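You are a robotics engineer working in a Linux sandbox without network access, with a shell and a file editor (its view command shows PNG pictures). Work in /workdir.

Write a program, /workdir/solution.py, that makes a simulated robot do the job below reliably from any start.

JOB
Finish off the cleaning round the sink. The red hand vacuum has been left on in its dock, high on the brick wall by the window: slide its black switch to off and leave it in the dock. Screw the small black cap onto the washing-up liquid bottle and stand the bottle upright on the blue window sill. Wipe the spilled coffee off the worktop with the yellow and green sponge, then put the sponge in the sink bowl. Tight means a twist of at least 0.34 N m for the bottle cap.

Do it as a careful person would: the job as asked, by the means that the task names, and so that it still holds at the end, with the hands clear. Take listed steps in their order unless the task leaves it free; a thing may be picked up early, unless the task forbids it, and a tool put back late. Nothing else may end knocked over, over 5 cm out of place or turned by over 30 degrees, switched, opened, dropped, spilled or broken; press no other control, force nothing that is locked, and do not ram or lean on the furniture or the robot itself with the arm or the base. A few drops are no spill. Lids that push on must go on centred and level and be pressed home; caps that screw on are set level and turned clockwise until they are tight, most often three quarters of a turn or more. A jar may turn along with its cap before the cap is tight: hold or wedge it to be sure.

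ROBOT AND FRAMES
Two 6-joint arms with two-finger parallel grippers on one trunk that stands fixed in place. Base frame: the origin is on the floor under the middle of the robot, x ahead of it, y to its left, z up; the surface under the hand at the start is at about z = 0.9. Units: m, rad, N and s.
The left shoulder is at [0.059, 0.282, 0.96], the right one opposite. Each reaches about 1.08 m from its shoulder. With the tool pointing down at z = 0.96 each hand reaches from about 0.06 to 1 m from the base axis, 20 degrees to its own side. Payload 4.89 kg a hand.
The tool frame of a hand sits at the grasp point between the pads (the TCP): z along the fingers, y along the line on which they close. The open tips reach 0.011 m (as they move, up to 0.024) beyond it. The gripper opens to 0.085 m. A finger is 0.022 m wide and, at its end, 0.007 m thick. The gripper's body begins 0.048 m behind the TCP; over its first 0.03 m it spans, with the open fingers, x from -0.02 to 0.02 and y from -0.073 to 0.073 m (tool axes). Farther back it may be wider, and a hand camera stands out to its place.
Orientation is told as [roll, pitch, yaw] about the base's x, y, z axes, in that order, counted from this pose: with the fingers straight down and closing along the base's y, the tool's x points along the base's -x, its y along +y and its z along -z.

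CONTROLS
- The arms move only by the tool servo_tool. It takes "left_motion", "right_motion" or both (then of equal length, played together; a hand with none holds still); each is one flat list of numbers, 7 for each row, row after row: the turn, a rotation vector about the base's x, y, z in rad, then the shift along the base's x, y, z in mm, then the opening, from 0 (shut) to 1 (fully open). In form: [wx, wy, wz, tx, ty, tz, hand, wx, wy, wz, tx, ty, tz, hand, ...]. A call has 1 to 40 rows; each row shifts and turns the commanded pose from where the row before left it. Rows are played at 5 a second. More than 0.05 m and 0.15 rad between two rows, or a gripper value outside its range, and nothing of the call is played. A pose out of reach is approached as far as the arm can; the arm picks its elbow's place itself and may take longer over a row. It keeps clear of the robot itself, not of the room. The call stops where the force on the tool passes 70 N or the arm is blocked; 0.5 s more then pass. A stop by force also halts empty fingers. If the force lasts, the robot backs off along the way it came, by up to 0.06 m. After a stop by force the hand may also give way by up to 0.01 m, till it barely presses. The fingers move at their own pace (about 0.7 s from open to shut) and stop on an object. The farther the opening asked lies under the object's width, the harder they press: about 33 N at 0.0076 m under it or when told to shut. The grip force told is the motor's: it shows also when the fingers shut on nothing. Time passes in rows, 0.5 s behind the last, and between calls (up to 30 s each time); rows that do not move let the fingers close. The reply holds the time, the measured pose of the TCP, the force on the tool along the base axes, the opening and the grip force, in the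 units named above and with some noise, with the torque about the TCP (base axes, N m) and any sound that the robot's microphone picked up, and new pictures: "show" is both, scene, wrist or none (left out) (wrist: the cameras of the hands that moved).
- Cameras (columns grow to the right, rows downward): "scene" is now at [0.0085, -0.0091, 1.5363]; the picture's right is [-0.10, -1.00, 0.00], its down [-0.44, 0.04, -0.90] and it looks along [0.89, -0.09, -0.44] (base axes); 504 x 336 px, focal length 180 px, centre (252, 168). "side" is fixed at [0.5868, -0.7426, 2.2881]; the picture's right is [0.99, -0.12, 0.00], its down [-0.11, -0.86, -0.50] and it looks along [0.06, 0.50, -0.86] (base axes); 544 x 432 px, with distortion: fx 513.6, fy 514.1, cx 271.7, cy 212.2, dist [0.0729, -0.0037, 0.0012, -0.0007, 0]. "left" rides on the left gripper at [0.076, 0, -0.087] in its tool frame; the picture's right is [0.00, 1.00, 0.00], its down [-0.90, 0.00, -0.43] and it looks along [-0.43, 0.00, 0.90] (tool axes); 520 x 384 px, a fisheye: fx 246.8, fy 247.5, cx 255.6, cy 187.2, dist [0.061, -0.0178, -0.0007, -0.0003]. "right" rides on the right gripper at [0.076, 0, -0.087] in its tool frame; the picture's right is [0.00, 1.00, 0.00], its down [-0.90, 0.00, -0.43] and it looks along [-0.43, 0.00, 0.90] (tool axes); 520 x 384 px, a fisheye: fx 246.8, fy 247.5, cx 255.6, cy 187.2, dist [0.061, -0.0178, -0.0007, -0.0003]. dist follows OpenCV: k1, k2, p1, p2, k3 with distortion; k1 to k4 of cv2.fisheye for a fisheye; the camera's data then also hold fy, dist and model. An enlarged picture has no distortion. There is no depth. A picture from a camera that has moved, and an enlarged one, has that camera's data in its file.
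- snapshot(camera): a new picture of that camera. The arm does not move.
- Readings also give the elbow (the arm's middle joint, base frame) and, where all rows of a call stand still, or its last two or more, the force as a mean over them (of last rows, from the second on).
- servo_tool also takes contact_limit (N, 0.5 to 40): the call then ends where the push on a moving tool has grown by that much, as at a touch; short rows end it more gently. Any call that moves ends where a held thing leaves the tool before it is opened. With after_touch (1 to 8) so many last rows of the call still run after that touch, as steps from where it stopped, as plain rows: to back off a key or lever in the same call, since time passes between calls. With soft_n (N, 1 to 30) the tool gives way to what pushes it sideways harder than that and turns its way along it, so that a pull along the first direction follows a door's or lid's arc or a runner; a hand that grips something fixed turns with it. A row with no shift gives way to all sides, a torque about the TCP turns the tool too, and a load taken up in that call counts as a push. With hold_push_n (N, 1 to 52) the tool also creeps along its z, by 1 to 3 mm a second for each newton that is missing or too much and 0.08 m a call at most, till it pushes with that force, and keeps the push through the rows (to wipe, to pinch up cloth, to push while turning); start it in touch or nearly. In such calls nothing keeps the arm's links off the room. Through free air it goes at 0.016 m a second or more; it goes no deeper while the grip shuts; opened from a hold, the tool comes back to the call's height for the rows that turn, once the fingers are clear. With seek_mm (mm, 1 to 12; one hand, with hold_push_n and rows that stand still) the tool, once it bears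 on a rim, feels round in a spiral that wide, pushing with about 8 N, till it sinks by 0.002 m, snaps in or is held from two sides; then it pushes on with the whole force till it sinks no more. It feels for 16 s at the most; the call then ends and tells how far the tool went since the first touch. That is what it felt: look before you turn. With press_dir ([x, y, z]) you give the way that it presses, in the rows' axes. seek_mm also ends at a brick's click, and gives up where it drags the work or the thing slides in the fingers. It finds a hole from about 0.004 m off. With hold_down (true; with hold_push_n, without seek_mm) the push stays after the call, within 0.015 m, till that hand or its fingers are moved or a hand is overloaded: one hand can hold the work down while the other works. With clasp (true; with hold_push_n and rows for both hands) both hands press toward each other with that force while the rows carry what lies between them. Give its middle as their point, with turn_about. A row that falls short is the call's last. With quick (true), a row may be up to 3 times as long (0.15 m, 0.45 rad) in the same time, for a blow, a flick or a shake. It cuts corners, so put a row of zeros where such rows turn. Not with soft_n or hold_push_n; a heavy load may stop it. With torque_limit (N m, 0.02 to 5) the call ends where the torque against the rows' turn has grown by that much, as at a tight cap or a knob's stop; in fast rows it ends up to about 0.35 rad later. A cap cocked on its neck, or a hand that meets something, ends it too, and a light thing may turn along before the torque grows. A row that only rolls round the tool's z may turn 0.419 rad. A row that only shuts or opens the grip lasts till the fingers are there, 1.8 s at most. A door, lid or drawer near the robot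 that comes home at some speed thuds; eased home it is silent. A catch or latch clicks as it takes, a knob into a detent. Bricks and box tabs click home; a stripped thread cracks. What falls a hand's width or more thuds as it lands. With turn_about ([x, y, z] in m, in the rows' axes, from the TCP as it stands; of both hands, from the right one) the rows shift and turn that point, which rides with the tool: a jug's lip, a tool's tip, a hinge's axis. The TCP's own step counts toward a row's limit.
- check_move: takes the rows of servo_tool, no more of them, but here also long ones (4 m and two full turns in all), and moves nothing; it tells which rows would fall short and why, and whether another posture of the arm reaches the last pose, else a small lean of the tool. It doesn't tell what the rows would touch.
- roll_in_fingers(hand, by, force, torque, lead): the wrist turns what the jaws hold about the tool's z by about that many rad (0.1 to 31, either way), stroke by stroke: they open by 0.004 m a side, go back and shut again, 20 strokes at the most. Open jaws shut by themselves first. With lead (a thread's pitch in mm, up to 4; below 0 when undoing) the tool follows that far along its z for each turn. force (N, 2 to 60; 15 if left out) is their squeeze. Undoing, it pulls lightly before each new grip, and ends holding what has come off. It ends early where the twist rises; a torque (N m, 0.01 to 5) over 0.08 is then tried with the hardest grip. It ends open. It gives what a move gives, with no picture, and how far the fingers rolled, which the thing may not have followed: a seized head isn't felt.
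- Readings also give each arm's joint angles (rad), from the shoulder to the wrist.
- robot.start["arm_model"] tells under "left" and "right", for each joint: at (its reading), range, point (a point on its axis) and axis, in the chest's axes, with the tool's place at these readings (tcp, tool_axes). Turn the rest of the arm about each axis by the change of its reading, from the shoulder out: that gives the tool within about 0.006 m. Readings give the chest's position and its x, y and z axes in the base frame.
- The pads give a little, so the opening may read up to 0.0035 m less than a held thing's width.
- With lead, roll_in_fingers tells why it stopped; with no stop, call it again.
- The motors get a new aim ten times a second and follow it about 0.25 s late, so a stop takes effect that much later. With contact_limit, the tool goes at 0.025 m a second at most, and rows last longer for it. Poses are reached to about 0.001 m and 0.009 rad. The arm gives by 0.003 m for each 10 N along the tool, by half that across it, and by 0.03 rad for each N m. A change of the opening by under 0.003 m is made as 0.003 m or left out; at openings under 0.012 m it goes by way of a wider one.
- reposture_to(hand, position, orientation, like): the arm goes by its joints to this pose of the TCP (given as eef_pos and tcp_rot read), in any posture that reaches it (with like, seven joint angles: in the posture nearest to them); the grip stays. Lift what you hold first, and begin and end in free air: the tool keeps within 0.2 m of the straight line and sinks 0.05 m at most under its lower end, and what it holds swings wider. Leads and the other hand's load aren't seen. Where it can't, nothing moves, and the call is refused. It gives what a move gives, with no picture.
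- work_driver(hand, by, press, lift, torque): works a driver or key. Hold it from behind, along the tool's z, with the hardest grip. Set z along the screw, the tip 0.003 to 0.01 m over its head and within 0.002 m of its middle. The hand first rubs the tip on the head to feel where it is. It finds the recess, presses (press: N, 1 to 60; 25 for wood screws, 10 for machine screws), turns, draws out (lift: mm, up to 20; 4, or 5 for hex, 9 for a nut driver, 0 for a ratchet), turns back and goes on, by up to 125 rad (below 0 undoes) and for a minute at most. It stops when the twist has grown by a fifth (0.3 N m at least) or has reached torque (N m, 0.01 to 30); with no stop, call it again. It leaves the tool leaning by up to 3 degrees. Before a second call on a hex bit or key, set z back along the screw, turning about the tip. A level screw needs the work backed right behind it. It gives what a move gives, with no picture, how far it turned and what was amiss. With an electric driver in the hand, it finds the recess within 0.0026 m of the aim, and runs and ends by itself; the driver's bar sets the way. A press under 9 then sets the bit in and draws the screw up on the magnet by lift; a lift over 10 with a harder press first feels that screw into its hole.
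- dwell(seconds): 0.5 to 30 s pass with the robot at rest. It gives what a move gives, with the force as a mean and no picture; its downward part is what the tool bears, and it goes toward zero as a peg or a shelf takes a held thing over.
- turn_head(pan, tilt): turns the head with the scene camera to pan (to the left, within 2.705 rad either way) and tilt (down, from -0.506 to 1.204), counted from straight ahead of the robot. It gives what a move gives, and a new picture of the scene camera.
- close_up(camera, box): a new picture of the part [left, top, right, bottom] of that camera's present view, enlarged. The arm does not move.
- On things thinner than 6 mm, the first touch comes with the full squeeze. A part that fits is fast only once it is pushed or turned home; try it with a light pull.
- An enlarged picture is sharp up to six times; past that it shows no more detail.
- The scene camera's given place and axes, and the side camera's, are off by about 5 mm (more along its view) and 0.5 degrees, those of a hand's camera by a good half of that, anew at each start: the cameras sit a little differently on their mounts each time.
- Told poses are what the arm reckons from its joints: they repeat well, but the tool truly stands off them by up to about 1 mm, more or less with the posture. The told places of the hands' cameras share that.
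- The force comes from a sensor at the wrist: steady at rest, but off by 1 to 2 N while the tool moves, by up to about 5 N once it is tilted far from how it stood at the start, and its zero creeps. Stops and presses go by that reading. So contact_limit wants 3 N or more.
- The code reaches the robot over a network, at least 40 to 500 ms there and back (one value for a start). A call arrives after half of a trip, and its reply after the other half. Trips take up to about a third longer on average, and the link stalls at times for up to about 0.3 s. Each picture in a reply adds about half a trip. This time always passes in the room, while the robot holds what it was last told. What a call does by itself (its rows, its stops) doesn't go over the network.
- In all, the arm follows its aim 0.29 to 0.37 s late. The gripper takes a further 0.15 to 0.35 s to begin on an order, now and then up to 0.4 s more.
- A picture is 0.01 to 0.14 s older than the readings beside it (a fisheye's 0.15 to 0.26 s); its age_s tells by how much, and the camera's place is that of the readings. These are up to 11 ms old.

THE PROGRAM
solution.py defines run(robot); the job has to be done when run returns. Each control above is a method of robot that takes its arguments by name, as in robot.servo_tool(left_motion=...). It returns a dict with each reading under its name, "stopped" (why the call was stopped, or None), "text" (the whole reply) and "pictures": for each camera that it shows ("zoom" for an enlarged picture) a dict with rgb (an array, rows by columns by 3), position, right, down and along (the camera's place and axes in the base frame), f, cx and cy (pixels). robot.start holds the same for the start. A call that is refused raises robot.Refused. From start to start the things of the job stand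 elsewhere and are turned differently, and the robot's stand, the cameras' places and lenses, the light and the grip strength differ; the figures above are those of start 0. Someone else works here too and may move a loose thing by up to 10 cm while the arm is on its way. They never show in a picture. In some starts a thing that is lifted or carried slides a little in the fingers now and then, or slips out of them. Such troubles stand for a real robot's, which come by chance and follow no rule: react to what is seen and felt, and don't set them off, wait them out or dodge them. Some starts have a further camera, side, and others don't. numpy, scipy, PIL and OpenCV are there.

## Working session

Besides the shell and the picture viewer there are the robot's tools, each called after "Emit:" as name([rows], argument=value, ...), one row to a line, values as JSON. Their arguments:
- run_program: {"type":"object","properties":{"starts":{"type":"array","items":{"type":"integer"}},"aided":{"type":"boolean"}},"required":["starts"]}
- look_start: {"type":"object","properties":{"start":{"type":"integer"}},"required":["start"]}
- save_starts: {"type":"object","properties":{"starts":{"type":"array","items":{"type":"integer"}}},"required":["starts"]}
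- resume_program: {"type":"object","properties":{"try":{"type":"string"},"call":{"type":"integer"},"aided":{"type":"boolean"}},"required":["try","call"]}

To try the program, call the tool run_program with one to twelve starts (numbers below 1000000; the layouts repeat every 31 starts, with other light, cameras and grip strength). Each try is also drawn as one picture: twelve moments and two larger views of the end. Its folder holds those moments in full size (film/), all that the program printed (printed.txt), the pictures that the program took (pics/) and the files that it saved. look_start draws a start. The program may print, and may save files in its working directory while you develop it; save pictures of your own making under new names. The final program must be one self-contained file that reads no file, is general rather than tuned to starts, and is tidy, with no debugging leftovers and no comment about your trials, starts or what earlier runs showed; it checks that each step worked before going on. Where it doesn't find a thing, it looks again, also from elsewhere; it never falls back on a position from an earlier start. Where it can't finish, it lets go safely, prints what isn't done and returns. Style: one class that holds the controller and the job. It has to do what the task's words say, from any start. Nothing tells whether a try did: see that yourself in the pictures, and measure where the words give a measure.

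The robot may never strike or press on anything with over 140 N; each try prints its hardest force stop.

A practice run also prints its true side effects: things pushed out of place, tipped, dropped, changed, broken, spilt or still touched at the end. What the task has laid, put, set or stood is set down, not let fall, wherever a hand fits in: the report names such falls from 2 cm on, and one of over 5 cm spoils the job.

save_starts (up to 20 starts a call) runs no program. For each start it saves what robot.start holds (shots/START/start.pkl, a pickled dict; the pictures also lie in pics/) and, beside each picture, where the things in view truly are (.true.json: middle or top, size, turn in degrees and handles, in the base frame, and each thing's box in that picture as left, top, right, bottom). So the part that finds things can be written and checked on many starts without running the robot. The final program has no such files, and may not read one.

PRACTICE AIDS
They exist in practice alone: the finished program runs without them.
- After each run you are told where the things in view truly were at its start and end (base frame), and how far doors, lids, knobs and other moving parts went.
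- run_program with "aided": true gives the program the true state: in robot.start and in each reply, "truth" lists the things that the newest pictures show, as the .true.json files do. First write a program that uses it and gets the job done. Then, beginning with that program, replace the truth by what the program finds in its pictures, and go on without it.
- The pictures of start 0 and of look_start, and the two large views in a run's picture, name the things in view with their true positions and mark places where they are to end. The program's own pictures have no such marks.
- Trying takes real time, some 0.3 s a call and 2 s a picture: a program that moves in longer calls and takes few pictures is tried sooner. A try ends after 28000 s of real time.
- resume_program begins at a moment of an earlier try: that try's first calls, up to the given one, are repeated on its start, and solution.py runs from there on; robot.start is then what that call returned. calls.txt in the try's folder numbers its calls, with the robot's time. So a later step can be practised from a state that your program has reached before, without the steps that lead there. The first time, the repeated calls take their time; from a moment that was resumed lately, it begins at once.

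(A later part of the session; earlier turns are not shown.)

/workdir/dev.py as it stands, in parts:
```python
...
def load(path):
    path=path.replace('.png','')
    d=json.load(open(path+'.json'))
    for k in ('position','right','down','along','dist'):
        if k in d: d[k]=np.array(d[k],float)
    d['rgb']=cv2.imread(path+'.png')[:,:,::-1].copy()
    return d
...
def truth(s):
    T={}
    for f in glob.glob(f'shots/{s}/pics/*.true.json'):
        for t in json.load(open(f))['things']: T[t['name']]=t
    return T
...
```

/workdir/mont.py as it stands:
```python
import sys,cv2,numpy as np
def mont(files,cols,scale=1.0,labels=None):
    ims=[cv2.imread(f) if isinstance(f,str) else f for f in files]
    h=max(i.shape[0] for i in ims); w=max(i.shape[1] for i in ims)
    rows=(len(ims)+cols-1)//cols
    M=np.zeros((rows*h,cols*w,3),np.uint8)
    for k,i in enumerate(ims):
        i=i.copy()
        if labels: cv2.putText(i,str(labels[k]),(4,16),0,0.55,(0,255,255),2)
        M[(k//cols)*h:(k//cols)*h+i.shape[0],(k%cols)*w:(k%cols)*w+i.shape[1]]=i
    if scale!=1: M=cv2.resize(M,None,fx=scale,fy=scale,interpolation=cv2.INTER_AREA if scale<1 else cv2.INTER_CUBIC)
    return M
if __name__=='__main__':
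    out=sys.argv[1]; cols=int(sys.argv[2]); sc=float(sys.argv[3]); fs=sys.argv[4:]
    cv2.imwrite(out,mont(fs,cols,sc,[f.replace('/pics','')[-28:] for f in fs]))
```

Emit:
run_program(starts=[1,2,4], aided=true)

```text
start 1: the program ran to its end; ended at 180 s after 121 calls; force stops 0; side effects: none; picture: runs/009_start1/film.png
truly, at the start (base frame, m): vacuum switch middle [0.809, -0.442, 1.683], slid to 0.009 (shut 0.0, open 0.009); washing-up liquid bottle middle [0.692, 0.383, 0.985], turned 104.0 degrees; window sill top [0.974, 0.05, 0.93], turned -90.0 degrees; sponge middle [0.666, -0.391, 0.917]; sink bowl top [0.631, -0.121, 0.74], turned -90.0 degrees; roll of sandwich bags middle [0.718, 0.518, 1.242], turned -90.0 degrees; bottle cap middle [0.53, 0.34, 0.907], turned -90.0 degrees; roll of freezer bags middle [0.743, 0.553, 1.255], turned -90.0 degrees; tap spout middle [0.762, 0.033, 1.148], turned to 0.0 degrees (shut -15.0, open 95.0); waste knob middle [0.468, 0.079, 0.908], turned to -0.0 degrees (shut 0.0, open 70.0); roll of bin bags middle [0.743, 0.602, 1.257], turned -90.0 degrees; ice cube bag box middle [0.742, 0.602, 1.295], turned 0.0 degrees; washing soda box middle [0.685, 0.684, 1.298], turned -90.0 degrees; tap lever middle [0.784, -0.007, 1.012], turned to 0.0 degrees (shut 0.0, open 30.0); soap pump middle [0.896, 0.496, 1.134], slid to -0.0 (shut 0.0, open 0.013)
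truly, at the end (base frame, m): vacuum switch middle [0.807, -0.442, 1.674], slid to 0.0001 (shut 0.0, open 0.009); washing-up liquid bottle middle [0.973, 0.26, 1.018], turned 0.0 degrees; window sill top [0.974, 0.05, 0.93], turned -90.0 degrees; sponge middle [0.601, -0.169, 0.756]; sink bowl top [0.631, -0.121, 0.74], turned -90.0 degrees; tap lever middle [0.784, -0.007, 1.012], turned to 0.0 degrees (shut 0.0, open 30.0); tap temperature collar middle [0.784, 0.01, 0.963], turned to -0.0 degrees (shut -30.0, open 45.0); tap spout middle [0.762, 0.033, 1.148], turned to 0.0 degrees (shut -15.0, open 95.0); bottle cap middle [0.53, 0.34, 0.907], turned -90.0 degrees; waste pin middle [0.631, -0.121, 0.734], slid to -0.0 (shut 0.0, open 0.011); waste knob middle [0.468, 0.079, 0.908], turned to -0.0 degrees (shut 0.0, open 70.0); sink plug middle [0.531, -0.036, 0.752], turned -90.0 degrees; roll of sandwich bags middle [0.718, 0.518, 1.242], turned -90.0 degrees; roll of freezer bags middle [0.743, 0.553, 1.255], turned -90.0 degrees; slatted wooden block middle [0.903, -0.433, 1.031], turned -91.0 degrees; roll of bin bags middle [0.743, 0.602, 1.257], turned -90.0 degrees
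truly, parts that move: vacuum switch slides from 0 (shut) to 9 (open) mm: 9 at the start, 0.1 to 9 on the way, 0.1 at the end; tap spout turns from -15 (shut) to 95 (open) degrees: 0 at the start, 0 to 0 on the way, 0 at the end; waste knob turns from 0 (shut) to 70 (open) degrees: -0 at the start, -0 to -0 on the way, -0 at the end; tap lever turns from 0 (shut) to 30 (open) degrees: 0 at the start, 0 to 0 on the way, 0 at the end; soap pump slides from 0 (shut) to 13 (open) mm: -0 at the start, -0 to -0 on the way, -0 at the end; tap temperature collar turns from -30 (shut) to 45 (open) degrees: -0 at the start, -0 to -0 on the way, -0 at the end; right stop valve turns from 0 (shut) to 360 (open) degrees: 360 at the start, 360 to 360 on the way, 360 at the end; left stop valve turns from 0 (shut) to 360 (open) degrees: 360 at the start, 360 to 360 on the way, 360 at the end
ft p [0.6184, 0.1989, 1.1283] F [0.1, -0.2, 0.4] T [0.03, 0.0, 0.01] w 0.0 g 25.0 q6 3.061 
#64 t=83.3 cap_lift in hand mm [-118. -122.  239.] c [0.53, 0.34, 0.907] yaw -90.0 tilt 0 w 0.0 g 24.6
#65 t=84.5  left p [0.6177, 0.2016, 1.1488] F [0.0, 0.2, 0.1] T [-0.02, -0.01, 0.0] w 0.0 g 24.9 q6 3.056 
      ['left hand out of reach, approached as far as the arm can: row 1 (row 1: joint 6 at its end (1 is at the shoulder); short by 0.006 m and 0.105 rad)']
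#66 t=84.5 cap_up in hand mm [-117. -120.  239.] c [0.53, 0.34, 0.907] yaw -90.0 tilt 0 w 0.0 g 24.9
#69 t=93.1 cap_over in hand mm [-160.  -70.  207.] c [0.53, 0.34, 0.907] yaw -90.0 tilt 0 w 0.0 g 24.8
#72 t=100.1 jaw right p [0.6148, 0.1888, 0.9849] F [-2.9, -5.1, -2.5] T [0.48, -0.51, 0.48] w 0.0853 g 0.3 q6 0.138 
#75 t=105.8 capped washing-up liquid bottle [0.619, 0.191, 0.985] 28.0 0
#78 t=110.4 carry_pre washing-up liquid bottle [0.619, 0.191, 0.985] 28.0 0
#80 t=115.1 jaw left p [0.6132, 0.1878, 0.9795] F [-1.7, 2.0, 1.9] T [-0.2, 0.08, -0.3] w 0.0416 g 30.5 q6 0.606 
#82 t=116.3 carry_lift in hand mm [-9.  1.  4.] c [0.62, 0.192, 1.0] yaw 28.0 tilt 0 w 0.0416 g 30.9
#84 t=118.5 carry_1 in hand mm [-8.  1.  3.] c [0.727, 0.261, 1.004] yaw 0.0 tilt 0 w 0.0416 g 30.6
#87 t=121.8 carry_2 in hand mm [-9.  0.  3.] c [0.866, 0.261, 1.036] yaw 0.0 tilt 0 w 0.0416 g 30.6
#89 t=123.9 carry_3 in hand mm [-9.  1.  3.] c [0.973, 0.26, 1.036] yaw 0.0 tilt 0 w 0.0416 g 30.3
#91 t=128.9 jaw left p [0.9663, 0.2596, 1.0122] F [-1.7, 1.7, 2.5] T [-0.08, 0.14, -0.18] w 0.0853 g 0.2 q6 0.017 
#93 t=130.9 sill washing-up liquid bottle [0.973, 0.26, 1.018] 0.0 0
#94 t=134.2 hover sponge [0.666, -0.391, 0.917] None None
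#100 t=143.4 jaw right p [0.6664, -0.3911, 0.9319] F [0.4, 1.0, 6.7] T [-0.2, -0.01, 0.0] w 0.03 g 14.7 q6 -1.093 
#102 t=144.9 sp_lift in hand mm [-1.  0. 22.] c [0.666, -0.39, 0.936] yaw None tilt None w 0.0293 g 12.0
#104 t=147.4 sp_moved in hand mm [ 0.  0. 23.] c [0.597, -0.417, 0.928] yaw None tilt None w 0.0293 g 12.2
#111 t=165.1 sp_wiped in hand mm [-1. -0. 16.] c [0.449, -0.488, 0.916] yaw None tilt None w 0.03 g 13.6
#114 t=168.0 sp_check in hand mm [ 0.  0. 23.] c [0.588, -0.452, 1.027] yaw None tilt None w 0.0293 g 12.0
#117 t=173.4 sp_sink in hand mm [-0.  0. 22.] c [0.6, -0.17, 0.768] yaw None tilt None w 0.0293 g 11.8
#119 t=177.3 jaw right p [0.6002, -0.1704, 0.7782] F [0.2, 1.6, 0.9] T [-0.23, 0.03, 0.01] w 0.0764 g 0.0 q6 0.204 
#121 t=179.6 end sponge [0.601, -0.169, 0.756] None None

start 2: the program ran to its end; ended at 181 s after 122 calls; force stops 0; side effects: none; picture: runs/009_start2/film.png
truly, at the start (base frame, m): vacuum switch middle [0.809, -0.492, 1.683], slid to 0.009 (shut 0.0, open 0.009); washing-up liquid bottle middle [0.598, 0.063, 0.986], turned 36.0 degrees; window sill top [0.974, 0.0, 0.93], turned -90.0 degrees; sponge middle [0.657, -0.446, 0.916]; sink bowl top [0.631, -0.171, 0.74], turned -90.0 degrees; bottle cap middle [0.53, 0.29, 0.907], turned -90.0 degrees; roll of freezer bags middle [0.743, 0.503, 1.255], turned -90.0 degrees; roll of bin bags middle [0.743, 0.552, 1.257], turned -90.0 degrees; ice cube bag box middle [0.742, 0.552, 1.295], turned 0.0 degrees; tap spout middle [0.762, -0.017, 1.148], turned to 0.0 degrees (shut -15.0, open 95.0); washing soda box middle [0.685, 0.634, 1.298], turned -90.0 degrees; waste knob middle [0.468, 0.029, 0.908], turned to -0.0 degrees (shut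 0.0, open 70.0); tap lever middle [0.784, -0.057, 1.012], turned to 0.0 degrees (shut 0.0, open 30.0); soap pump middle [0.896, 0.446, 1.134], slid to -0.0 (shut 0.0, open 0.013); pack of sponge cloths middle [0.747, 0.561, 1.483], turned -90.0 degrees; right stop valve middle [0.845, 0.534, 1.064], turned to 360.0 degrees (shut 0.0, open 360.0)
truly, at the end (base frame, m): vacuum switch middle [0.811, -0.492, 1.674], slid to -0.0 (shut 0.0, open 0.009); washing-up liquid bottle middle [0.974, 0.21, 1.018], turned 1.0 degrees; window sill top [0.974, 0.0, 0.93], turned -90.0 degrees; sponge middle [0.6, -0.221, 0.756]; sink bowl top [0.631, -0.171, 0.74], turned -90.0 degrees; tap lever middle [0.784, -0.057, 1.012], turned to 0.0 degrees (shut 0.0, open 30.0); tap temperature collar middle [0.784, -0.04, 0.963], turned to -0.0 degrees (shut -30.0, open 45.0); tap spout middle [0.762, -0.017, 1.148], turned to 0.0 degrees (shut -15.0, open 95.0); bottle cap middle [0.53, 0.29, 0.907], turned -90.0 degrees; waste pin middle [0.631, -0.171, 0.734], slid to -0.0 (shut 0.0, open 0.011); waste knob middle [0.468, 0.029, 0.908], turned to -0.0 degrees (shut 0.0, open 70.0); sink plug middle [0.531, -0.086, 0.752], turned -90.0 degrees; ice cube bag box middle [0.742, 0.552, 1.295], turned 0.0 degrees; slatted wooden block middle [0.903, -0.483, 1.031], turned -91.0 degrees; washing soda box middle [0.685, 0.634, 1.298], turned -90.0 degrees; soap pump middle [0.896, 0.446, 1.134], slid to -0.0 (shut 0.0, open 0.013)
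truly, parts that move: vacuum switch slides from 0 (shut) to 9 (open) mm: 9 at the start, -0 to 9 on the way, -0 at the end; tap spout turns from -15 (shut) to 95 (open) degrees: 0 at the start, 0 to 0 on the way, 0 at the end; waste knob turns from 0 (shut) to 70 (open) degrees: -0 at the start, -0 to -0 on the way, -0 at the end; tap lever turns from 0 (shut) to 30 (open) degrees: 0 at the start, 0 to 0 on the way, 0 at the end; soap pump slides from 0 (shut) to 13 (open) mm: -0 at the start, -0 to -0 on the way, -0 at the end; right stop valve turns from 0 (shut) to 360 (open) degrees: 360 at the start, 360 to 360 on the way, 360 at the end; tap temperature collar turns from -30 (shut) to 45 (open) degrees: -0 at the start, -0 to -0 on the way, -0 at the end; waste pin slides from 0 (shut) to 11 (open) mm: -0 at the start, -0 to -0 on the way, -0 at the end
0.1502, 1.1283] F [0.0, -0.4, 0.3] T [0.08, -0.03, -0.01] w 0.0 g 22.8 q6 3.063 
#65 t=82.1 cap_lift in hand mm [-129. -110.  240.] c [0.53, 0.29, 0.907] yaw -90.0 tilt 0 w 0.0 g 22.6
#66 t=83.4  left p [0.6211, 0.1526, 1.1488] F [-0.2, -0.4, -0.4] T [0.05, -0.03, -0.01] w 0.0 g 23.1 q6 3.06 
      ['left hand out of reach, approached as far as the arm can: row 1 (row 1: joint 6 at its end (1 is at the shoulder); short by 0.007 m and 0.122 rad)']
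#67 t=83.4 cap_up in hand mm [-128. -108.  240.] c [0.53, 0.29, 0.907] yaw -90.0 tilt 0 w 0.0 g 23.1
#70 t=92.0 cap_over in hand mm [-161.  -70.  207.] c [0.53, 0.29, 0.907] yaw -90.0 tilt 0 w 0.0 g 22.5
#73 t=99.3 jaw right p [0.6166, 0.1389, 0.9853] F [1.0, 3.2, 4.0] T [-0.35, 0.66, -0.32] w 0.0853 g 0.0 q6 0.099 
#76 t=104.7 capped washing-up liquid bottle [0.621, 0.141, 0.985] 25.0 0
#79 t=109.5 carry_pre washing-up liquid bottle [0.621, 0.141, 0.985] 25.0 0
#81 t=113.6 jaw left p [0.6151, 0.138, 0.9801] F [-1.5, -3.6, -1.9] T [0.35, -0.27, 0.36] w 0.0416 g 27.5 q6 0.625 
#83 t=114.8 carry_lift in hand mm [-8.  0.  3.] c [0.621, 0.141, 1.001] yaw 26.0 tilt 0 w 0.0416 g 27.8
#85 t=117.2 carry_1 in hand mm [-8. -0.  4.] c [0.727, 0.21, 1.002] yaw 1.0 tilt 1 w 0.0416 g 27.7
#88 t=120.7 carry_2 in hand mm [-8. -0.  3.] c [0.867, 0.21, 1.034] yaw 1.0 tilt 0 w 0.0416 g 27.9
#90 t=122.9 carry_3 in hand mm [-7. -0.  3.] c [0.972, 0.21, 1.035] yaw 1.0 tilt 1 w 0.0416 g 28.2
#92 t=127.9 jaw left p [0.9658, 0.2104, 1.0131] F [-0.9, -2.1, -1.6] T [0.14, -0.26, 0.29] w 0.0853 g 0.1 q6 0.051 
#94 t=129.9 sill washing-up liquid bottle [0.974, 0.21, 1.018] 1.0 0
#95 t=133.3 hover sponge [0.657, -0.446, 0.916] None None
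#101 t=142.7 jaw right p [0.6574, -0.4459, 0.933] F [-0.3, 0.5, 8.4] T [-0.01, 0.06, -0.03] w 0.0292 g 15.1 q6 -0.515 
#103 t=144.2 sp_lift in hand mm [-1. -1. 23.] c [0.658, -0.446, 0.936] yaw None tilt None w 0.0284 g 13.0
#105 t=145.9 sp_moved in hand mm [-0. -0. 24.] c [0.597, -0.468, 0.926] yaw None tilt None w 0.0284 g 12.5
#112 t=163.8 sp_wiped in hand mm [-2. -0. 18.] c [0.45, -0.538, 0.916] yaw None tilt None w 0.0292 g 14.7
#115 t=167.8 sp_check in hand mm [-0. -0. 25.] c [0.586, -0.503, 1.026] yaw None tilt None w 0.0284 g 12.6
#118 t=174.2 sp_sink in hand mm [-1. -0. 24.] c [0.601, -0.22, 0.766] yaw None tilt None w 0.0284 g 12.8
#120 t=178.0 jaw right p [0.6001, -0.2197, 0.7789] F [-0.1, 0.0, 0.1] T [0.01, -0.01, -0.02] w 0.0772 g 0.1 q6 0.12 
#122 t=180.4 end sponge [0.6, -0.221, 0.756] None None

start 4: the program ran to its end; ended at 214 s after 121 calls; force stops 0; side effects: none; picture: runs/009_start4/film.png
truly, at the start (base frame, m): vacuum switch middle [0.809, -0.492, 1.683], slid to 0.009 (shut 0.0, open 0.009); washing-up liquid bottle middle [0.713, 0.271, 0.985], turned 122.0 degrees; window sill top [0.974, 0.0, 0.93], turned -90.0 degrees; sponge middle [0.639, -0.577, 0.916]; sink bowl top [0.631, -0.171, 0.74], turned -90.0 degrees; bottle cap middle [0.53, 0.29, 0.907], turned -90.0 degrees; roll of freezer bags middle [0.743, 0.503, 1.255], turned -90.0 degrees; roll of bin bags middle [0.743, 0.552, 1.257], turned -90.0 degrees; ice cube bag box middle [0.742, 0.552, 1.295], turned 0.0 degrees; tap spout middle [0.762, -0.017, 1.148], turned to 0.0 degrees (shut -15.0, open 95.0); washing soda box middle [0.685, 0.634, 1.298], turned -90.0 degrees; waste knob middle [0.468, 0.029, 0.908], turned to -0.0 degrees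 (shut 0.0, open 70.0); tap lever middle [0.784, -0.057, 1.012], turned to 0.0 degrees (shut 0.0, open 30.0); soap pump middle [0.896, 0.446, 1.134], slid to -0.0 (shut 0.0, open 0.013); pack of sponge cloths middle [0.747, 0.561, 1.483], turned -90.0 degrees; right stop valve middle [0.845, 0.534, 1.064], turned to 360.0 degrees (shut 0.0, open 360.0)
truly, at the end (base frame, m): vacuum switch middle [0.807, -0.492, 1.674], slid to -0.0 (shut 0.0, open 0.009); washing-up liquid bottle middle [0.974, 0.209, 1.018], turned 180.0 degrees; window sill top [0.974, 0.0, 0.93], turned -90.0 degrees; sponge middle [0.63, -0.609, 0.916]; sink bowl top [0.631, -0.171, 0.74], turned -90.0 degrees; tap lever middle [0.784, -0.057, 1.012], turned to 0.0 degrees (shut 0.0, open 30.0); tap temperature collar middle [0.784, -0.04, 0.963], turned to -0.0 degrees (shut -30.0, open 45.0); waste pin middle [0.631, -0.171, 0.734], slid to -0.0 (shut 0.0, open 0.011); bottle cap middle [0.53, 0.29, 0.907], turned -90.0 degrees; tap spout middle [0.762, -0.017, 1.148], turned to 0.0 degrees (shut -15.0, open 95.0); waste knob middle [0.468, 0.029, 0.908], turned to -0.0 degrees (shut 0.0, open 70.0); sink plug middle [0.531, -0.086, 0.752], turned -90.0 degrees; slatted wooden block middle [0.903, -0.483, 1.031], turned -91.0 degrees; washing soda box middle [0.685, 0.634, 1.298], turned -90.0 degrees; soap pump middle [0.896, 0.446, 1.134], slid to -0.0 (shut 0.0, open 0.013)
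truly, parts that move: vacuum switch slides from 0 (shut) to 9 (open) mm: 9 at the start, -0 to 9 on the way, -0 at the end; tap spout turns from -15 (shut) to 95 (open) degrees: 0 at the start, 0 to 0 on the way, 0 at the end; waste knob turns from 0 (shut) to 70 (open) degrees: -0 at the start, -0 to -0 on the way, -0 at the end; tap lever turns from 0 (shut) to 30 (open) degrees: 0 at the start, 0 to 0 on the way, 0 at the end; soap pump slides from 0 (shut) to 13 (open) mm: -0 at the start, -0 to -0 on the way, -0 at the end; right stop valve turns from 0 (shut) to 360 (open) degrees: 360 at the start, 360 to 360 on the way, 360 at the end; tap temperature collar turns from -30 (shut) to 45 (open) degrees: -0 at the start, -0 to -0 on the way, -0 at the end; left stop valve turns from 0 (shut) to 360 (open) degrees: 360 at the start, 360 to 360 on the way, 360 at the end
 -0.02, 0.0] w 0.0 g 26.8 q6 3.056 
      ['left hand out of reach, approached as far as the arm can: row 1 (row 1: joint 6 at its end (1 is at the shoulder); short by 0.006 m and 0.105 rad)']
#66 t=100.8 cap_up in hand mm [-126. -111.  239.] c [0.53, 0.29, 0.907] yaw -90.0 tilt 0 w 0.0 g 26.8
#69 t=110.0 cap_over in hand mm [-159.  -73.  208.] c [0.53, 0.29, 0.907] yaw -90.0 tilt 0 w 0.0 g 26.6
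#72 t=118.4 jaw right p [0.6138, 0.1384, 0.9849] F [1.0, -1.1, 0.0] T [0.12, 0.06, 0.25] w 0.0853 g 0.0 q6 0.108 
#75 t=124.0 capped washing-up liquid bottle [0.618, 0.14, 0.985] -155.0 0
#78 t=129.4 carry_pre washing-up liquid bottle [0.618, 0.14, 0.985] -155.0 0
#80 t=135.0 jaw left p [0.6124, 0.137, 0.9796] F [0.2, -1.6, 0.6] T [-0.01, -0.02, 0.13] w 0.0415 g 32.5 q6 0.642 
#82 t=136.3 carry_lift in hand mm [-8. -1.  3.] c [0.619, 0.139, 1.0] yaw -155.0 tilt 0 w 0.0415 g 31.8
#84 t=139.2 carry_1 in hand mm [-9. -0.  3.] c [0.727, 0.209, 1.003] yaw 180.0 tilt 0 w 0.0415 g 32.2
#87 t=143.4 carry_2 in hand mm [-8. -1.  3.] c [0.867, 0.21, 1.036] yaw 180.0 tilt 0 w 0.0415 g 32.1
#89 t=146.0 carry_3 in hand mm [-8. -1.  3.] c [0.972, 0.209, 1.036] yaw 180.0 tilt 0 w 0.0415 g 32.2
#91 t=151.6 jaw left p [0.9662, 0.21, 1.0124] F [0.8, -0.2, 0.2] T [-0.04, 0.01, -0.09] w 0.0853 g 0.1 q6 0.052 
#93 t=153.8 sill washing-up liquid bottle [0.974, 0.209, 1.018] 180.0 0
#94 t=157.8 hover sponge [0.639, -0.577, 0.916] None None
#100 t=170.8 jaw right p [0.6397, -0.5771, 0.9406] F [0.4, -0.9, 22.9] T [0.06, 0.13, 0.01] w 0.0275 g 11.6 q6 -1.848 
#101 t=172.7  right p [0.6388, -0.5768, 0.9594] F [0.9, -0.7, -0.7] T [0.06, 0.12, 0.0] w 0.016 g 0.2 q6 -1.848 STOP
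      ['stopped in row 4 (right hand): the held thing left the tool; the commanded pose is now the measured one']
#102 t=172.7 sp_lift in hand mm [-0.  1. 43.] c [0.638, -0.576, 0.916] yaw None tilt None w 0.016 g 0.2
#104 t=176.6 sp_moved in hand mm [  3. -47.  16.] c [0.594, -0.514, 0.934] yaw None tilt None w 0.0255 g 0.0
#111 t=195.7 sp_wiped in hand mm [-182.  -73.    9.] c [0.63, -0.609, 0.916] yaw None tilt None w 0.0255 g 0.1
#114 t=199.5 sp_check in hand mm [ -42. -107.  134.] c [0.63, -0.609, 0.916] yaw None tilt None w 0.0255 g 0.2
#117 t=205.6 sp_sink in hand mm [ -32. -390. -125.] c [0.63, -0.609, 0.916] yaw None tilt None w 0.0255 g 0.0
#119 t=211.1 jaw right p [0.6005, -0.22, 0.7637] F [-0.5, -0.1, -0.3] T [-0.01, -0.07, 0.02] w 0.0765 g 0.1 q6 0.126 
#121 t=213.7 end sponge [0.63, -0.609, 0.916] None None
```

```bash
cd /workdir; ls runs runs/009*; cat runs/009*/printed.txt | cut -c1-260
```

```text
runs:
003_start0
004_start0
005_start0
006_start0
007_start0
008_start0
009_start1
009_start2
009_start4

runs/009_start1:
calls.txt
film
film.png
log.json
pics
printed.txt
solution.py

runs/009_start2:
calls.txt
film
film.png
log.json
pics
printed.txt
solution.py

runs/009_start4:
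calls.txt
film
film.png
log.json
pics
printed.txt
solution.py
#0 t=0.0 start washing-up liquid bottle [0.692, 0.383, 0.985] 104.0 0
#0 t=0.0 start bottle cap [0.53, 0.34, 0.907] -90.0 0
#0 t=0.0 start sponge [0.666, -0.391, 0.917] None None
#10 t=15.5 touch right p [0.7989, -0.4395, 1.7138] F [-0.7, -9.3, -3.9] T [-0.27, -0.62, 1.38] w 0.0 g 24.4 q6 0.04 STOP
      ["stopped in row 18 (right hand): the force on the tool changed by as much as was asked; the commanded pose now lies on the row's line, as far along as the tool got"]
   sw [0.7917, -0.4399, 1.7089] [-0.  -0.4  1. ] 
   sw [0.791, -0.44, 1.7058] [ 0.6 -0.2  3.7] 
   sw [0.7899, -0.4394, 1.7047] [0.6 0.2 4.5] 
   sw [0.7895, -0.4396, 1.7028] [-2.1  0.8  2.3] 
   sw [0.79, -0.44, 1.701] [-2.3  0.6  1.6] 
   sw [0.7912, -0.4398, 1.6982] [-0.4  0.4  0.1] CLICK
[0.807, -0.442, 1.674] 0.0001
#28 t=36.1 hover washing-up liquid bottle [0.692, 0.383, 0.985] 104.0 0
#33 t=42.2 jaw left p [0.6805, 0.3812, 1.0775] F [-1.0, 0.9, 1.6] T [-0.12, -0.07, -0.08] w 0.0228 g 31.2 q6 0.019 
#35 t=43.5 bot_lift in hand mm [36. -0. 85.] c [0.692, 0.383, 0.998] yaw 104.0 tilt 0 w 0.0228 g 31.0
#37 t=47.4 bot_moved in hand mm [36. -0. 85.] c [0.621, 0.19, 0.998] yaw 104.0 tilt 0 w 0.0228 g 30.4
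#39 t=51.9 bot_turned in hand mm [36. -0. 86.] c [0.619, 0.191, 0.997] yaw 28.0 tilt 0 w 0.0228 g 31.1
#41 t=56.1 jaw left p [0.615, 0.2007, 1.078] F [-0.6, -0.2, 0.7] T [0.07, -0.11, 0.07] w 0.0592 g 0.1 q6 -1.211 
#44 t=60.3 set washing-up liquid bottle [0.619, 0.191, 0.985] 28.0 0
#49 t=69.5 jaw right p [0.6149, 0.1888, 0.985] F [-3.1, -5.3, -2.9] T [0.51, -0.57, 0.52] w 0.0416 g 30.7 q6 0.138 
#53 t=76.5  left p [0.6197, 0.1928, 1.1303] F [-0.1, -0.3, 0.2] T [0.05, -0.02, 0.02] w 0.0592 g 0.0 q6 3.063 
      ['left hand out of reach, approached as far as the arm can: row 12 (row 12: joint 6 at its end (1 is at the shoulder); short by 0.002 m and 0.07 rad)']
#55 t=76.5 held washing-up liquid bottle [0.619, 0.191, 0.986] 28.0 0
#55 t=76.5 hover bottle cap [0.53, 0.34, 0.907] -90.0 0
#56 t=77.9  left p [0.6188, 0.1954, 1.1306] F [0.1, -0.8, 0.1] T [0.12, 0.0, 0.01] w 0.0592 g 0.1 q6 3.061 
      ['left hand out of reach, approached as far as the arm can: row 1 (row 1: joint 6 at its end (1 is at the shoulder); short by 0.007 m and 0.105 rad)']
#57 t=77.9 hover bottle cap [0.53, 0.34, 0.907] -90.0 0
#58 t=79.0  left p [0.6186, 0.1972, 1.1293] F [0.2, -0.3, 0.0] T [0.05, 0.01, 0.01] w 0.0592 g 0.0 q6 3.058 
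      ['left hand out of reach, approached as far as the arm can: row 1 (row 1: joint 6 at its end (1 is at the shoulder); short by 0.009 m and 0.105 rad)']
#61 t=80.3  left p [0.6184, 0.1989, 1.1283] F [0.0, -0.1, 0.4] T [0.02, -0.02, 0.01] w 0.0592 g 0.1 q6 3.061 
      ['left hand out of reach, approached as far as the arm can: row 1 (row 1: joint 6 at its end (1 is at the shoulder); short by 0.01 m and 0.105 rad)']
#62 t=82.0 jaw left p [0.6184, 0.1989, 1.1283] F [0.1, -0.2, 0.4] T [0.03, 0.0, 0.01] w 0.0 g 25.0 q6 3.061 
#64 t=83.3 cap_lift in hand mm [-118. -122.  239.] c [0.53, 0.34, 0.907] yaw -90.0 tilt 0 w 0.0 g 24.6
#65 t=84.5  left p [0.6177, 0.2016, 1.1488] F [0.0, 0.2, 0.1] T [-0.02, -0.01, 0.0] w 0.0 g 24.9 q6 3.056 
      ['left hand out of reach, approached as far as the arm can: row 1 (row 1: joint 6 at its end (1 is at the shoulder); short by 0.006 m and 0.105 rad)']
#66 t=84.5 cap_up in hand mm [-117. -120.  239.] c [0.53, 0.34, 0.907] yaw -90.0 tilt 0 w 0.0 g 24.9
#69 t=93.1 cap_over in hand mm [-160.  -70.  207.] c [0.53, 0.34, 0.907] yaw -90.0 tilt 0 w 0.0 g 24.8
#72 t=100.1 jaw right p [0.6148, 0.1888, 0.9849] F [-2.9, -5.1, -2.5] T [0.48, -0.51, 0.48] w 0.0853 g 0.3 q6 0.138 
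#75 t=105.8 capped washing-up liquid bottle [0.619, 0.191, 0.985] 28.0 0
#78 t=110.4 carry_pre washing-up liquid bottle [0.619, 0.191, 0.985] 28.0 0
#80 t=115.1 jaw left p [0.6132, 0.1878, 0.9795] F [-1.7, 2.0, 1.9] T [-0.2, 0.08, -0.3] w 0.0416 g 30.5 q6 0.606 
#82 t=116.3 carry_lift in hand mm [-9.  1.  4.] c [0.62, 0.192, 1.0] yaw 28.0 tilt 0 w 0.0416 g 30.9
#84 t=118.5 carry_1 in hand mm [-8.  1.  3.] c [0.727, 0.261, 1.004] yaw 0.0 tilt 0 w 0.0416 g 30.6
#87 t=121.8 carry_2 in hand mm [-9.  0.  3.] c [0.866, 0.261, 1.036] yaw 0.0 tilt 0 w 0.0416 g 30.6
#89 t=123.9 carry_3 in hand mm [-9.  1.  3.] c [0.973, 0.26, 1.036] yaw 0.0 tilt 0 w 0.0416 g 30.3
#91 t=128.9 jaw left p [0.9663, 0.2596, 1.0122] F [-1.7, 1.7, 2.5] T [-0.08, 0.14, -0.18] w 0.0853 g 0.2 q6 0.017 
#93 t=130.9 sill washing-up liquid bottle [0.973, 0.26, 1.018] 0.0 0
#94 t=134.2 hover sponge [0.666, -0.391, 0.917] None None
#100 t=143.4 jaw right p [0.6664, -0.3911, 0.9319] F [0.4, 1.0, 6.7] T [-0.2, -0.01, 0.0] w 0.03 g 14.7 q6 -1.093 
#102 t=144.9 sp_lift in hand mm [-1.  0. 22.] c [0.666, -0.39, 0.936] yaw None tilt None w 0.0293 g 12.0
#104 t=147.4 sp_moved in hand mm [ 0.  0. 23.] c [0.597, -0.417, 0.928] yaw None tilt None w 0.0293 g 12.2
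#111 t=165.1 sp_wiped in hand mm [-1. -0. 16.] c [0.449, -0.488, 0.916] yaw None tilt None w 0.03 g 13.6
#114 t=168.0 sp_check in hand mm [ 0.  0. 23.] c [0.588, -0.452, 1.027] yaw None tilt None w 0.0293 g 12.0
#117 t=173.4 sp_sink in hand mm [-0.  0. 22.] c [0.6, -0.17, 0.768] yaw None tilt None w 0.0293 g 11.8
#119 t=177.3 jaw right p [0.6002, -0.1704, 0.7782] F [0.2, 1.6, 0.9] T [-0.23, 0.03, 0.01] w 0.0764 g 0.0 q6 0.204 
#121 t=179.6 end sponge [0.601, -0.169, 0.756] None None
#0 t=0.0 start washing-up liquid bottle [0.598, 0.063, 0.986] 36.0 0
#0 t=0.0 start bottle cap [0.53, 0.29, 0.907] -90.0 0
#0 t=0.0 start sponge [0.657, -0.446, 0.916] None None
#10 t=16.3 touch right p [0.8017, -0.4891, 1.7141] F [2.1, 2.8, 4.0] T [0.25, 0.69, -0.34] w 0.0 g 22.7 q6 0.056 STOP
      ["stopped in row 20 (right hand): the force on the tool changed by as much as was asked; the commanded pose now lies on the row's line, as far along as the tool got"]
   sw [0.7928, -0.4898, 1.7063] [ 1.1 -0.6  3.6] 
   sw [0.7921, -0.4896, 1.7057] [ 1.5 -0.8  5.9] 
   sw [0.7917, -0.4899, 1.7031] [-1.5 -1.4  2.7] 
   sw [0.7913, -0.4896, 1.7015] [-1.7 -1.7  2.8] 
   sw [0.7912, -0.4896, 1.7005] [-1.7 -1.5  3.1] 
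   sw [0.7921, -0.4893, 1.698] [-1.  -0.3  1.5] CLICK
[0.811, -0.492, 1.674] -0.0
#29 t=38.8 hover washing-up liquid bottle [0.598, 0.063, 0.986] 36.0 0
#34 t=45.5 jaw left p [0.5867, 0.0615, 1.0781] F [0.2, -2.0, -1.5] T [0.26, -0.09, 0.18] w 0.0173 g 27.6 q6 0.613 
#36 t=46.9 bot_lift in hand mm [37. -0. 86.] c [0.598, 0.063, 0.997] yaw 36.0 tilt 0 w 0.0173 g 28.2
#38 t=49.2 bot_moved in hand mm [37.  0. 86.] c [0.619, 0.14, 0.997] yaw 36.0 tilt 1 w 0.0173 g 28.0
#40 t=50.9 bot_turned in hand mm [37.  0. 86.] c [0.621, 0.14, 0.997] yaw 26.0 tilt 0 w 0.0173 g 27.6
#42 t=55.3 jaw left p [0.6093, 0.1405, 1.078] F [-0.3, -1.2, -0.9] T [0.14, -0.11, 0.1] w 0.0599 g 0.0 q6 0.26 
#45 t=58.3 set washing-up liquid bottle [0.621, 0.141, 0.985] 26.0 0
#50 t=67.2 jaw right p [0.6166, 0.1389, 0.9852] F [0.8, 3.2, 3.9] T [-0.34, 0.64, -0.31] w 0.0421 g 27.6 q6 0.099 
#54 t=74.6  left p [0.6218, 0.1438, 1.1303] F [0.2, -0.4, 0.0] T [0.06, 0.02, 0.01] w 0.0599 g 0.0 q6 3.061 
      ['left hand out of reach, approached as far as the arm can: row 12 (row 12: joint 6 at its end (1 is at the shoulder); short by 0.001 m and 0.122 rad)']
#56 t=74.6 held washing-up liquid bottle [0.621, 0.14, 0.986] 25.0 0
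#56 t=74.6 hover bottle cap [0.53, 0.29, 0.907] -90.0 0
#57 t=76.1  left p [0.6214, 0.1463, 1.1302] F [0.0, -0.6, -0.1] T [0.1, 0.0, 0.0] w 0.0599 g 0.1 q6 3.063 
      ['left hand out of reach, approached as far as the arm can: row 1 (row 1: joint 6 at its end (1 is at the shoulder); short by 0.006 m and 0.105 rad)']
#58 t=76.1 hover bottle cap [0.53, 0.29, 0.907] -90.0 0
#59 t=77.4  left p [0.6211, 0.1478, 1.1295] F [0.3, -0.2, -0.4] T [0.04, 0.04, 0.0] w 0.0599 g 0.0 q6 3.061 
      ['left hand out of reach, approached as far as the arm can: row 1 (row 1: joint 6 at its end (1 is at the shoulder); short by 0.009 m and 0.105 rad)']
#62 t=78.9  left p [0.6212, 0.1503, 1.1283] F [0.1, -0.4, 0.2] T [0.06, 0.0, -0.01] w 0.0599 g 0.0 q6 3.063 
      ['left hand out of reach, approached as far as the arm can: row 1 (row 1: joint 6 at its end (1 is at the shoulder); short by 0.01 m and 0.105 rad)']
#63 t=80.7 jaw left p [0.6211, 0.1502, 1.1283] F [0.0, -0.4, 0.3] T [0.08, -0.03, -0.01] w 0.0 g 22.8 q6 3.063 
#65 t=82.1 cap_lift in hand mm [-129. -110.  240.] c [0.53, 0.29, 0.907] yaw -90.0 tilt 0 w 0.0 g 22.6
#66 t=83.4  left p [0.6211, 0.1526, 1.1488] F [-0.2, -0.4, -0.4] T [0.05, -0.03, -0.01] w 0.0 g 23.1 q6 3.06 
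      ['left hand out of reach, approached as far as the arm can: row 1 (row 1: joint 6 at its end (1 is at the shoulder); short by 0.007 m and 0.122 rad)']
#67 t=83.4 cap_up in hand mm [-128. -108.  240.] c [0.53, 0.29, 0.907] yaw -90.0 tilt 0 w 0.0 g 23.1
#70 t=92.0 cap_over in hand mm [-161.  -70.  207.] c [0.53, 0.29, 0.907] yaw -90.0 tilt 0 w 0.0 g 22.5
#73 t=99.3 jaw right p [0.6166, 0.1389, 0.9853] F [1.0, 3.2, 4.0] T [-0.35, 0.66, -0.32] w 0.0853 g 0.0 q6 0.099 
#76 t=104.7 capped washing-up liquid bottle [0.621, 0.141, 0.985] 25.0 0
#79 t=109.5 carry_pre washing-up liquid bottle [0.621, 0.141, 0.985] 25.0 0
#81 t=113.6 jaw left p [0.6151, 0.138, 0.9801] F [-1.5, -3.6, -1.9] T [0.35, -0.27, 0.36] w 0.0416 g 27.5 q6 0.625 
#83 t=114.8 carry_lift in hand mm [-8.  0.  3.] c [0.621, 0.141, 1.001] yaw 26.0 tilt 0 w 0.0416 g 27.8
#85 t=117.2 carry_1 in hand mm [-8. -0.  4.] c [0.727, 0.21, 1.002] yaw 1.0 tilt 1 w 0.0416 g 27.7
#88 t=120.7 carry_2 in hand mm [-8. -0.  3.] c [0.867, 0.21, 1.034] yaw 1.0 tilt 0 w 0.0416 g 27.9
#90 t=122.9 carry_3 in hand mm [-7. -0.  3.] c [0.972, 0.21, 1.035] yaw 1.0 tilt 1 w 0.0416 g 28.2
#92 t=127.9 jaw left p [0.9658, 0.2104, 1.0131] F [-0.9, -2.1, -1.6] T [0.14, -0.26, 0.29] w 0.0853 g 0.1 q6 0.051 
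#94 t=129.9 sill washing-up liquid bottle [0.974, 0.21, 1.018] 1.0 0
#95 t=133.3 hover sponge [0.657, -0.446, 0.916] None None
#101 t=142.7 jaw right p [0.6574, -0.4459, 0.933] F [-0.3, 0.5, 8.4] T [-0.01, 0.06, -0.03] w 0.0292 g 15.1 q6 -0.515 
#103 t=144.2 sp_lift in hand mm [-1. -1. 23.] c [0.658, -0.446, 0.936] yaw None tilt None w 0.0284 g 13.0
#105 t=145.9 sp_moved in hand mm [-0. -0. 24.] c [0.597, -0.468, 0.926] yaw None tilt None w 0.0284 g 12.5
#112 t=163.8 sp_wiped in hand mm [-2. -0. 18.] c [0.45, -0.538, 0.916] yaw None tilt None w 0.0292 g 14.7
#115 t=167.8 sp_check in hand mm [-0. -0. 25.] c [0.586, -0.503, 1.026] yaw None tilt None w 0.0284 g 12.6
#118 t=174.2 sp_sink in hand mm [-1. -0. 24.] c [0.601, -0.22, 0.766] yaw None tilt None w 0.0284 g 12.8
#120 t=178.0 jaw right p [0.6001, -0.2197, 0.7789] F [-0.1, 0.0, 0.1] T [0.01, -0.01, -0.02] w 0.0772 g 0.1 q6 0.12 
#122 t=180.4 end sponge [0.6, -0.221, 0.756] None None
#0 t=0.0 start washing-up liquid bottle [0.713, 0.271, 0.985] 122.0 0
#0 t=0.0 start bottle cap [0.53, 0.29, 0.907] -90.0 0
#0 t=0.0 start sponge [0.639, -0.577, 0.916] None None
#10 t=18.0 touch right p [0.7988, -0.4886, 1.7148] F [-0.8, -1.4, 0.1] T [0.0, -0.04, 0.29] w 0.0 g 26.7 q6 0.059 STOP
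      ["stopped in row 19 (right hand): the force on the tool changed by as much as was asked; the commanded pose now lies on the row's line, as far along as the tool got"]
   sw [0.7915, -0.4893, 1.7086] [-0.4 -1.1  0.3] 
   sw [0.7911, -0.4891, 1.7079] [ 0.2 -1.1  0.1] 
   sw [0.791, -0.4894, 1.7068] [-0.6 -0.3  1.6] 
   sw [0.7907, -0.4893, 1.7063] [ 0.6 -0.8  5.9] 
   sw [0.79, -0.4891, 1.7055] [ 0.8 -1.3  7.4] 
   sw [0.79, -0.4889, 1.7034] [-1.6 -0.4  3. ] 
   sw [0.7897, -0.4891, 1.7016] [-1.7 -0.7  2.7] 
   sw [0.7909, -0.4898, 1.6981] [-1.6 -0.2  0.1] CLICK
[0.807, -0.492, 1.674] -0.0
#28 t=42.7 hover washing-up liquid bottle [0.713, 0.271, 0.985] 122.0 0
#33 t=50.6 jaw left p [0.7012, 0.2693, 1.0777] F [0.6, -0.4, -0.2] T [-0.03, -0.06, 0.0] w 0.0225 g 32.7 q6 0.215 
#35 t=52.2 bot_lift in hand mm [36. -0. 85.] c [0.713, 0.271, 0.998] yaw 122.0 tilt 0 w 0.0225 g 33.3
#37 t=55.9 bot_moved in hand mm [36. -0. 85.] c [0.621, 0.14, 0.998] yaw 122.0 tilt 0 w 0.0225 g 33.1
#39 t=61.2 bot_turned in hand mm [36.  1. 85.] c [0.619, 0.14, 0.998] yaw -155.0 tilt 1 w 0.0225 g 32.7
#41 t=65.9 jaw left p [0.6206, 0.1291, 1.078] F [-0.7, -1.7, 0.5] T [0.17, -0.09, -0.03] w 0.06 g 0.0 q6 2.119 
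#44 t=71.3 set washing-up liquid bottle [0.618, 0.14, 0.985] -155.0 0
#49 t=81.5 jaw right p [0.6137, 0.1384, 0.9849] F [1.2, -0.9, 0.2] T [0.14, 0.01, 0.26] w 0.0415 g 32.6 q6 0.108 
#53 t=89.7  left p [0.6185, 0.1413, 1.13] F [-0.5, 0.1, -0.2] T [0.03, -0.06, -0.02] w 0.06 g 0.1 q6 3.06 
      ['left hand out of reach, approached as far as the arm can: row 12 (row 12: joint 6 at its end (1 is at the shoulder); short by 0.001 m and 0.122 rad)']
#55 t=89.7 held washing-up liquid bottle [0.618, 0.14, 0.986] -155.0 0
#55 t=89.7 hover bottle cap [0.53, 0.29, 0.907] -90.0 0
#56 t=91.8  left p [0.6188, 0.1434, 1.13] F [-0.3, -0.1, -0.1] T [0.03, -0.04, 0.0] w 0.06 g 0.2 q6 3.06 
      ['left hand out of reach, approached as far as the arm can: row 1 (row 1: joint 6 at its end (1 is at the shoulder); short by 0.006 m and 0.105 rad)']
#57 t=91.8 hover bottle cap [0.53, 0.29, 0.907] -90.0 0
#58 t=93.4  left p [0.6179, 0.1452, 1.1291] F [-0.4, 0.0, -0.1] T [0.04, -0.04, 0.0] w 0.06 g 0.0 q6 3.058 
      ['left hand out of reach, approached as far as the arm can: row 1 (row 1: joint 6 at its end (1 is at the shoulder); short by 0.009 m and 0.105 rad)']
#61 t=95.5  left p [0.6177, 0.1476, 1.1279] F [0.0, -0.3, 0.0] T [0.09, 0.0, -0.01] w 0.06 g 0.2 q6 3.06 
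      ['left hand out of reach, approached as far as the arm can: row 1 (row 1: joint 6 at its end (1 is at the shoulder); short by 0.01 m and 0.105 rad)']
#62 t=97.3 jaw left p [0.6177, 0.1476, 1.128] F [-0.3, -0.5, 0.0] T [0.11, -0.05, -0.01] w 0.0 g 27.3 q6 3.06 
#64 t=98.9 cap_lift in hand mm [-126. -113.  239.] c [0.53, 0.29, 0.907] yaw -90.0 tilt 0 w 0.0 g 26.8
#65 t=100.8  left p [0.6179, 0.1499, 1.148] F [-0.2, 0.5, -0.4] T [-0.05, -0.02, 0.0] w 0.0 g 26.8 q6 3.056 
      ['left hand out of reach, approached as far as the arm can: row 1 (row 1: joint 6 at its end (1 is at the shoulder); short by 0.006 m and 0.105 rad)']
#66 t=100.8 cap_up in hand mm [-126. -111.  239.] c [0.53, 0.29, 0.907] yaw -90.0 tilt 0 w 0.0 g 26.8
#69 t=110.0 cap_over in hand mm [-159.  -73.  208.] c [0.53, 0.29, 0.907] yaw -90.0 tilt 0 w 0.0 g 26.6
#72 t=118.4 jaw right p [0.6138, 0.1384, 0.9849] F [1.0, -1.1, 0.0] T [0.12, 0.06, 0.25] w 0.0853 g 0.0 q6 0.108 
#75 t=124.0 capped washing-up liquid bottle [0.618, 0.14, 0.985] -155.0 0
#78 t=129.4 carry_pre washing-up liquid bottle [0.618, 0.14, 0.985] -155.0 0
#80 t=135.0 jaw left p [0.6124, 0.137, 0.9796] F [0.2, -1.6, 0.6] T [-0.01, -0.02, 0.13] w 0.0415 g 32.5 q6 0.642 
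#82 t=136.3 carry_lift in hand mm [-8. -1.  3.] c [0.619, 0.139, 1.0] yaw -155.0 tilt 0 w 0.0415 g 31.8
#84 t=139.2 carry_1 in hand mm [-9. -0.  3.] c [0.727, 0.209, 1.003] yaw 180.0 tilt 0 w 0.0415 g 32.2
#87 t=143.4 carry_2 in hand mm [-8. -1.  3.] c [0.867, 0.21, 1.036] yaw 180.0 tilt 0 w 0.0415 g 32.1
#89 t=146.0 carry_3 in hand mm [-8. -1.  3.] c [0.972, 0.209, 1.036] yaw 180.0 tilt 0 w 0.0415 g 32.2
#91 t=151.6 jaw left p [0.9662, 0.21, 1.0124] F [0.8, -0.2, 0.2] T [-0.04, 0.01, -0.09] w 0.0853 g 0.1 q6 0.052 
#93 t=153.8 sill washing-up liquid bottle [0.974, 0.209, 1.018] 180.0 0
#94 t=157.8 hover sponge [0.639, -0.577, 0.916] None None
#100 t=170.8 jaw right p [0.6397, -0.5771, 0.9406] F [0.4, -0.9, 22.9] T [0.06, 0.13, 0.01] w 0.0275 g 11.6 q6 -1.848 
#101 t=172.7  right p [0.6388, -0.5768, 0.9594] F [0.9, -0.7, -0.7] T [0.06, 0.12, 0.0] w 0.016 g 0.2 q6 -1.848 STOP
      ['stopped in row 4 (right hand): the held thing left the tool; the commanded pose is now the measured one']
#102 t=172.7 sp_lift in hand mm [-0.  1. 43.] c [0.638, -0.576, 0.916] yaw None tilt None w 0.016 g 0.2
#104 t=176.6 sp_moved in hand mm [  3. -47.  16.] c [0.594, -0.514, 0.934] yaw None tilt None w 0.0255 g 0.0
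#111 t=195.7 sp_wiped in hand mm [-182.  -73.    9.] c [0.63, -0.609, 0.916] yaw None tilt None w 0.0255 g 0.1
#114 t=199.5 sp_check in hand mm [ -42. -107.  134.] c [0.63, -0.609, 0.916] yaw None tilt None w 0.0255 g 0.2
#117 t=205.6 sp_sink in hand mm [ -32. -390. -125.] c [0.63, -0.609, 0.916] yaw None tilt None w 0.0255 g 0.0
#119 t=211.1 jaw right p [0.6005, -0.22, 0.7637] F [-0.5, -0.1, -0.3] T [-0.01, -0.07, 0.02] w 0.0765 g 0.1 q6 0.126 
#121 t=213.7 end sponge [0.63, -0.609, 0.916] None None
```

```bash
cd /workdir; cat > lg.py <<'E'
import json,glob,os
from dev import *
def pics(run):
    run=sorted(glob.glob(f'runs/{run}*'))[0] if not os.path.isdir(run) else run
    log=json.load(open(run+'/log.json')); fs=[f for f in sorted(glob.glob(run+'/pics/*.json')) if '/000_' not in f]
    out=[]; i=0
    for e in log:
        while i<len(fs):
            d=json.load(open(fs[i])); i+=1
            if np.allclose(d['position'],e['pos'],atol=2e-4) and abs(d['f']-e['f'])<0.2:
                e['file']=fs[i-1][:-5]; e['run']=run; out.append(e); break
    return out
def show(es,cols,sc,out='v/a.png'):
    ims=[]
    for e in es:
        i=cv2.imread(e['file']+'.png'); k=min(520/i.shape[1],384/i.shape[0]); ims.append(cv2.resize(i,None,fx=k,fy=k,interpolation=cv2.INTER_AREA) if k<1 else i)
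    cv2.imwrite(out,mont(ims,cols,sc,[e['run'][5:]+' '+e['tag'] for e in es]))
E
python3 -c "
from lg import *
es=pics('009_start4')+pics('009_start2')
show([e for e in es if e['tag'] in ('sp_low','sp_lift','sp_check','sill_done','carry_2')],5,0.7)
print(truth(4)['sponge'])"
```

```text
{'name': 'sponge', 'centre': [0.639, -0.577, 0.916], 'corners': [[0.689, -0.557, 0.903], [0.602, -0.538, 0.929], [0.589, -0.597, 0.903], [0.676, -0.616, 0.903]], 'top_z': 0.932, 'box': [-36, 173, -13, 209]}
```

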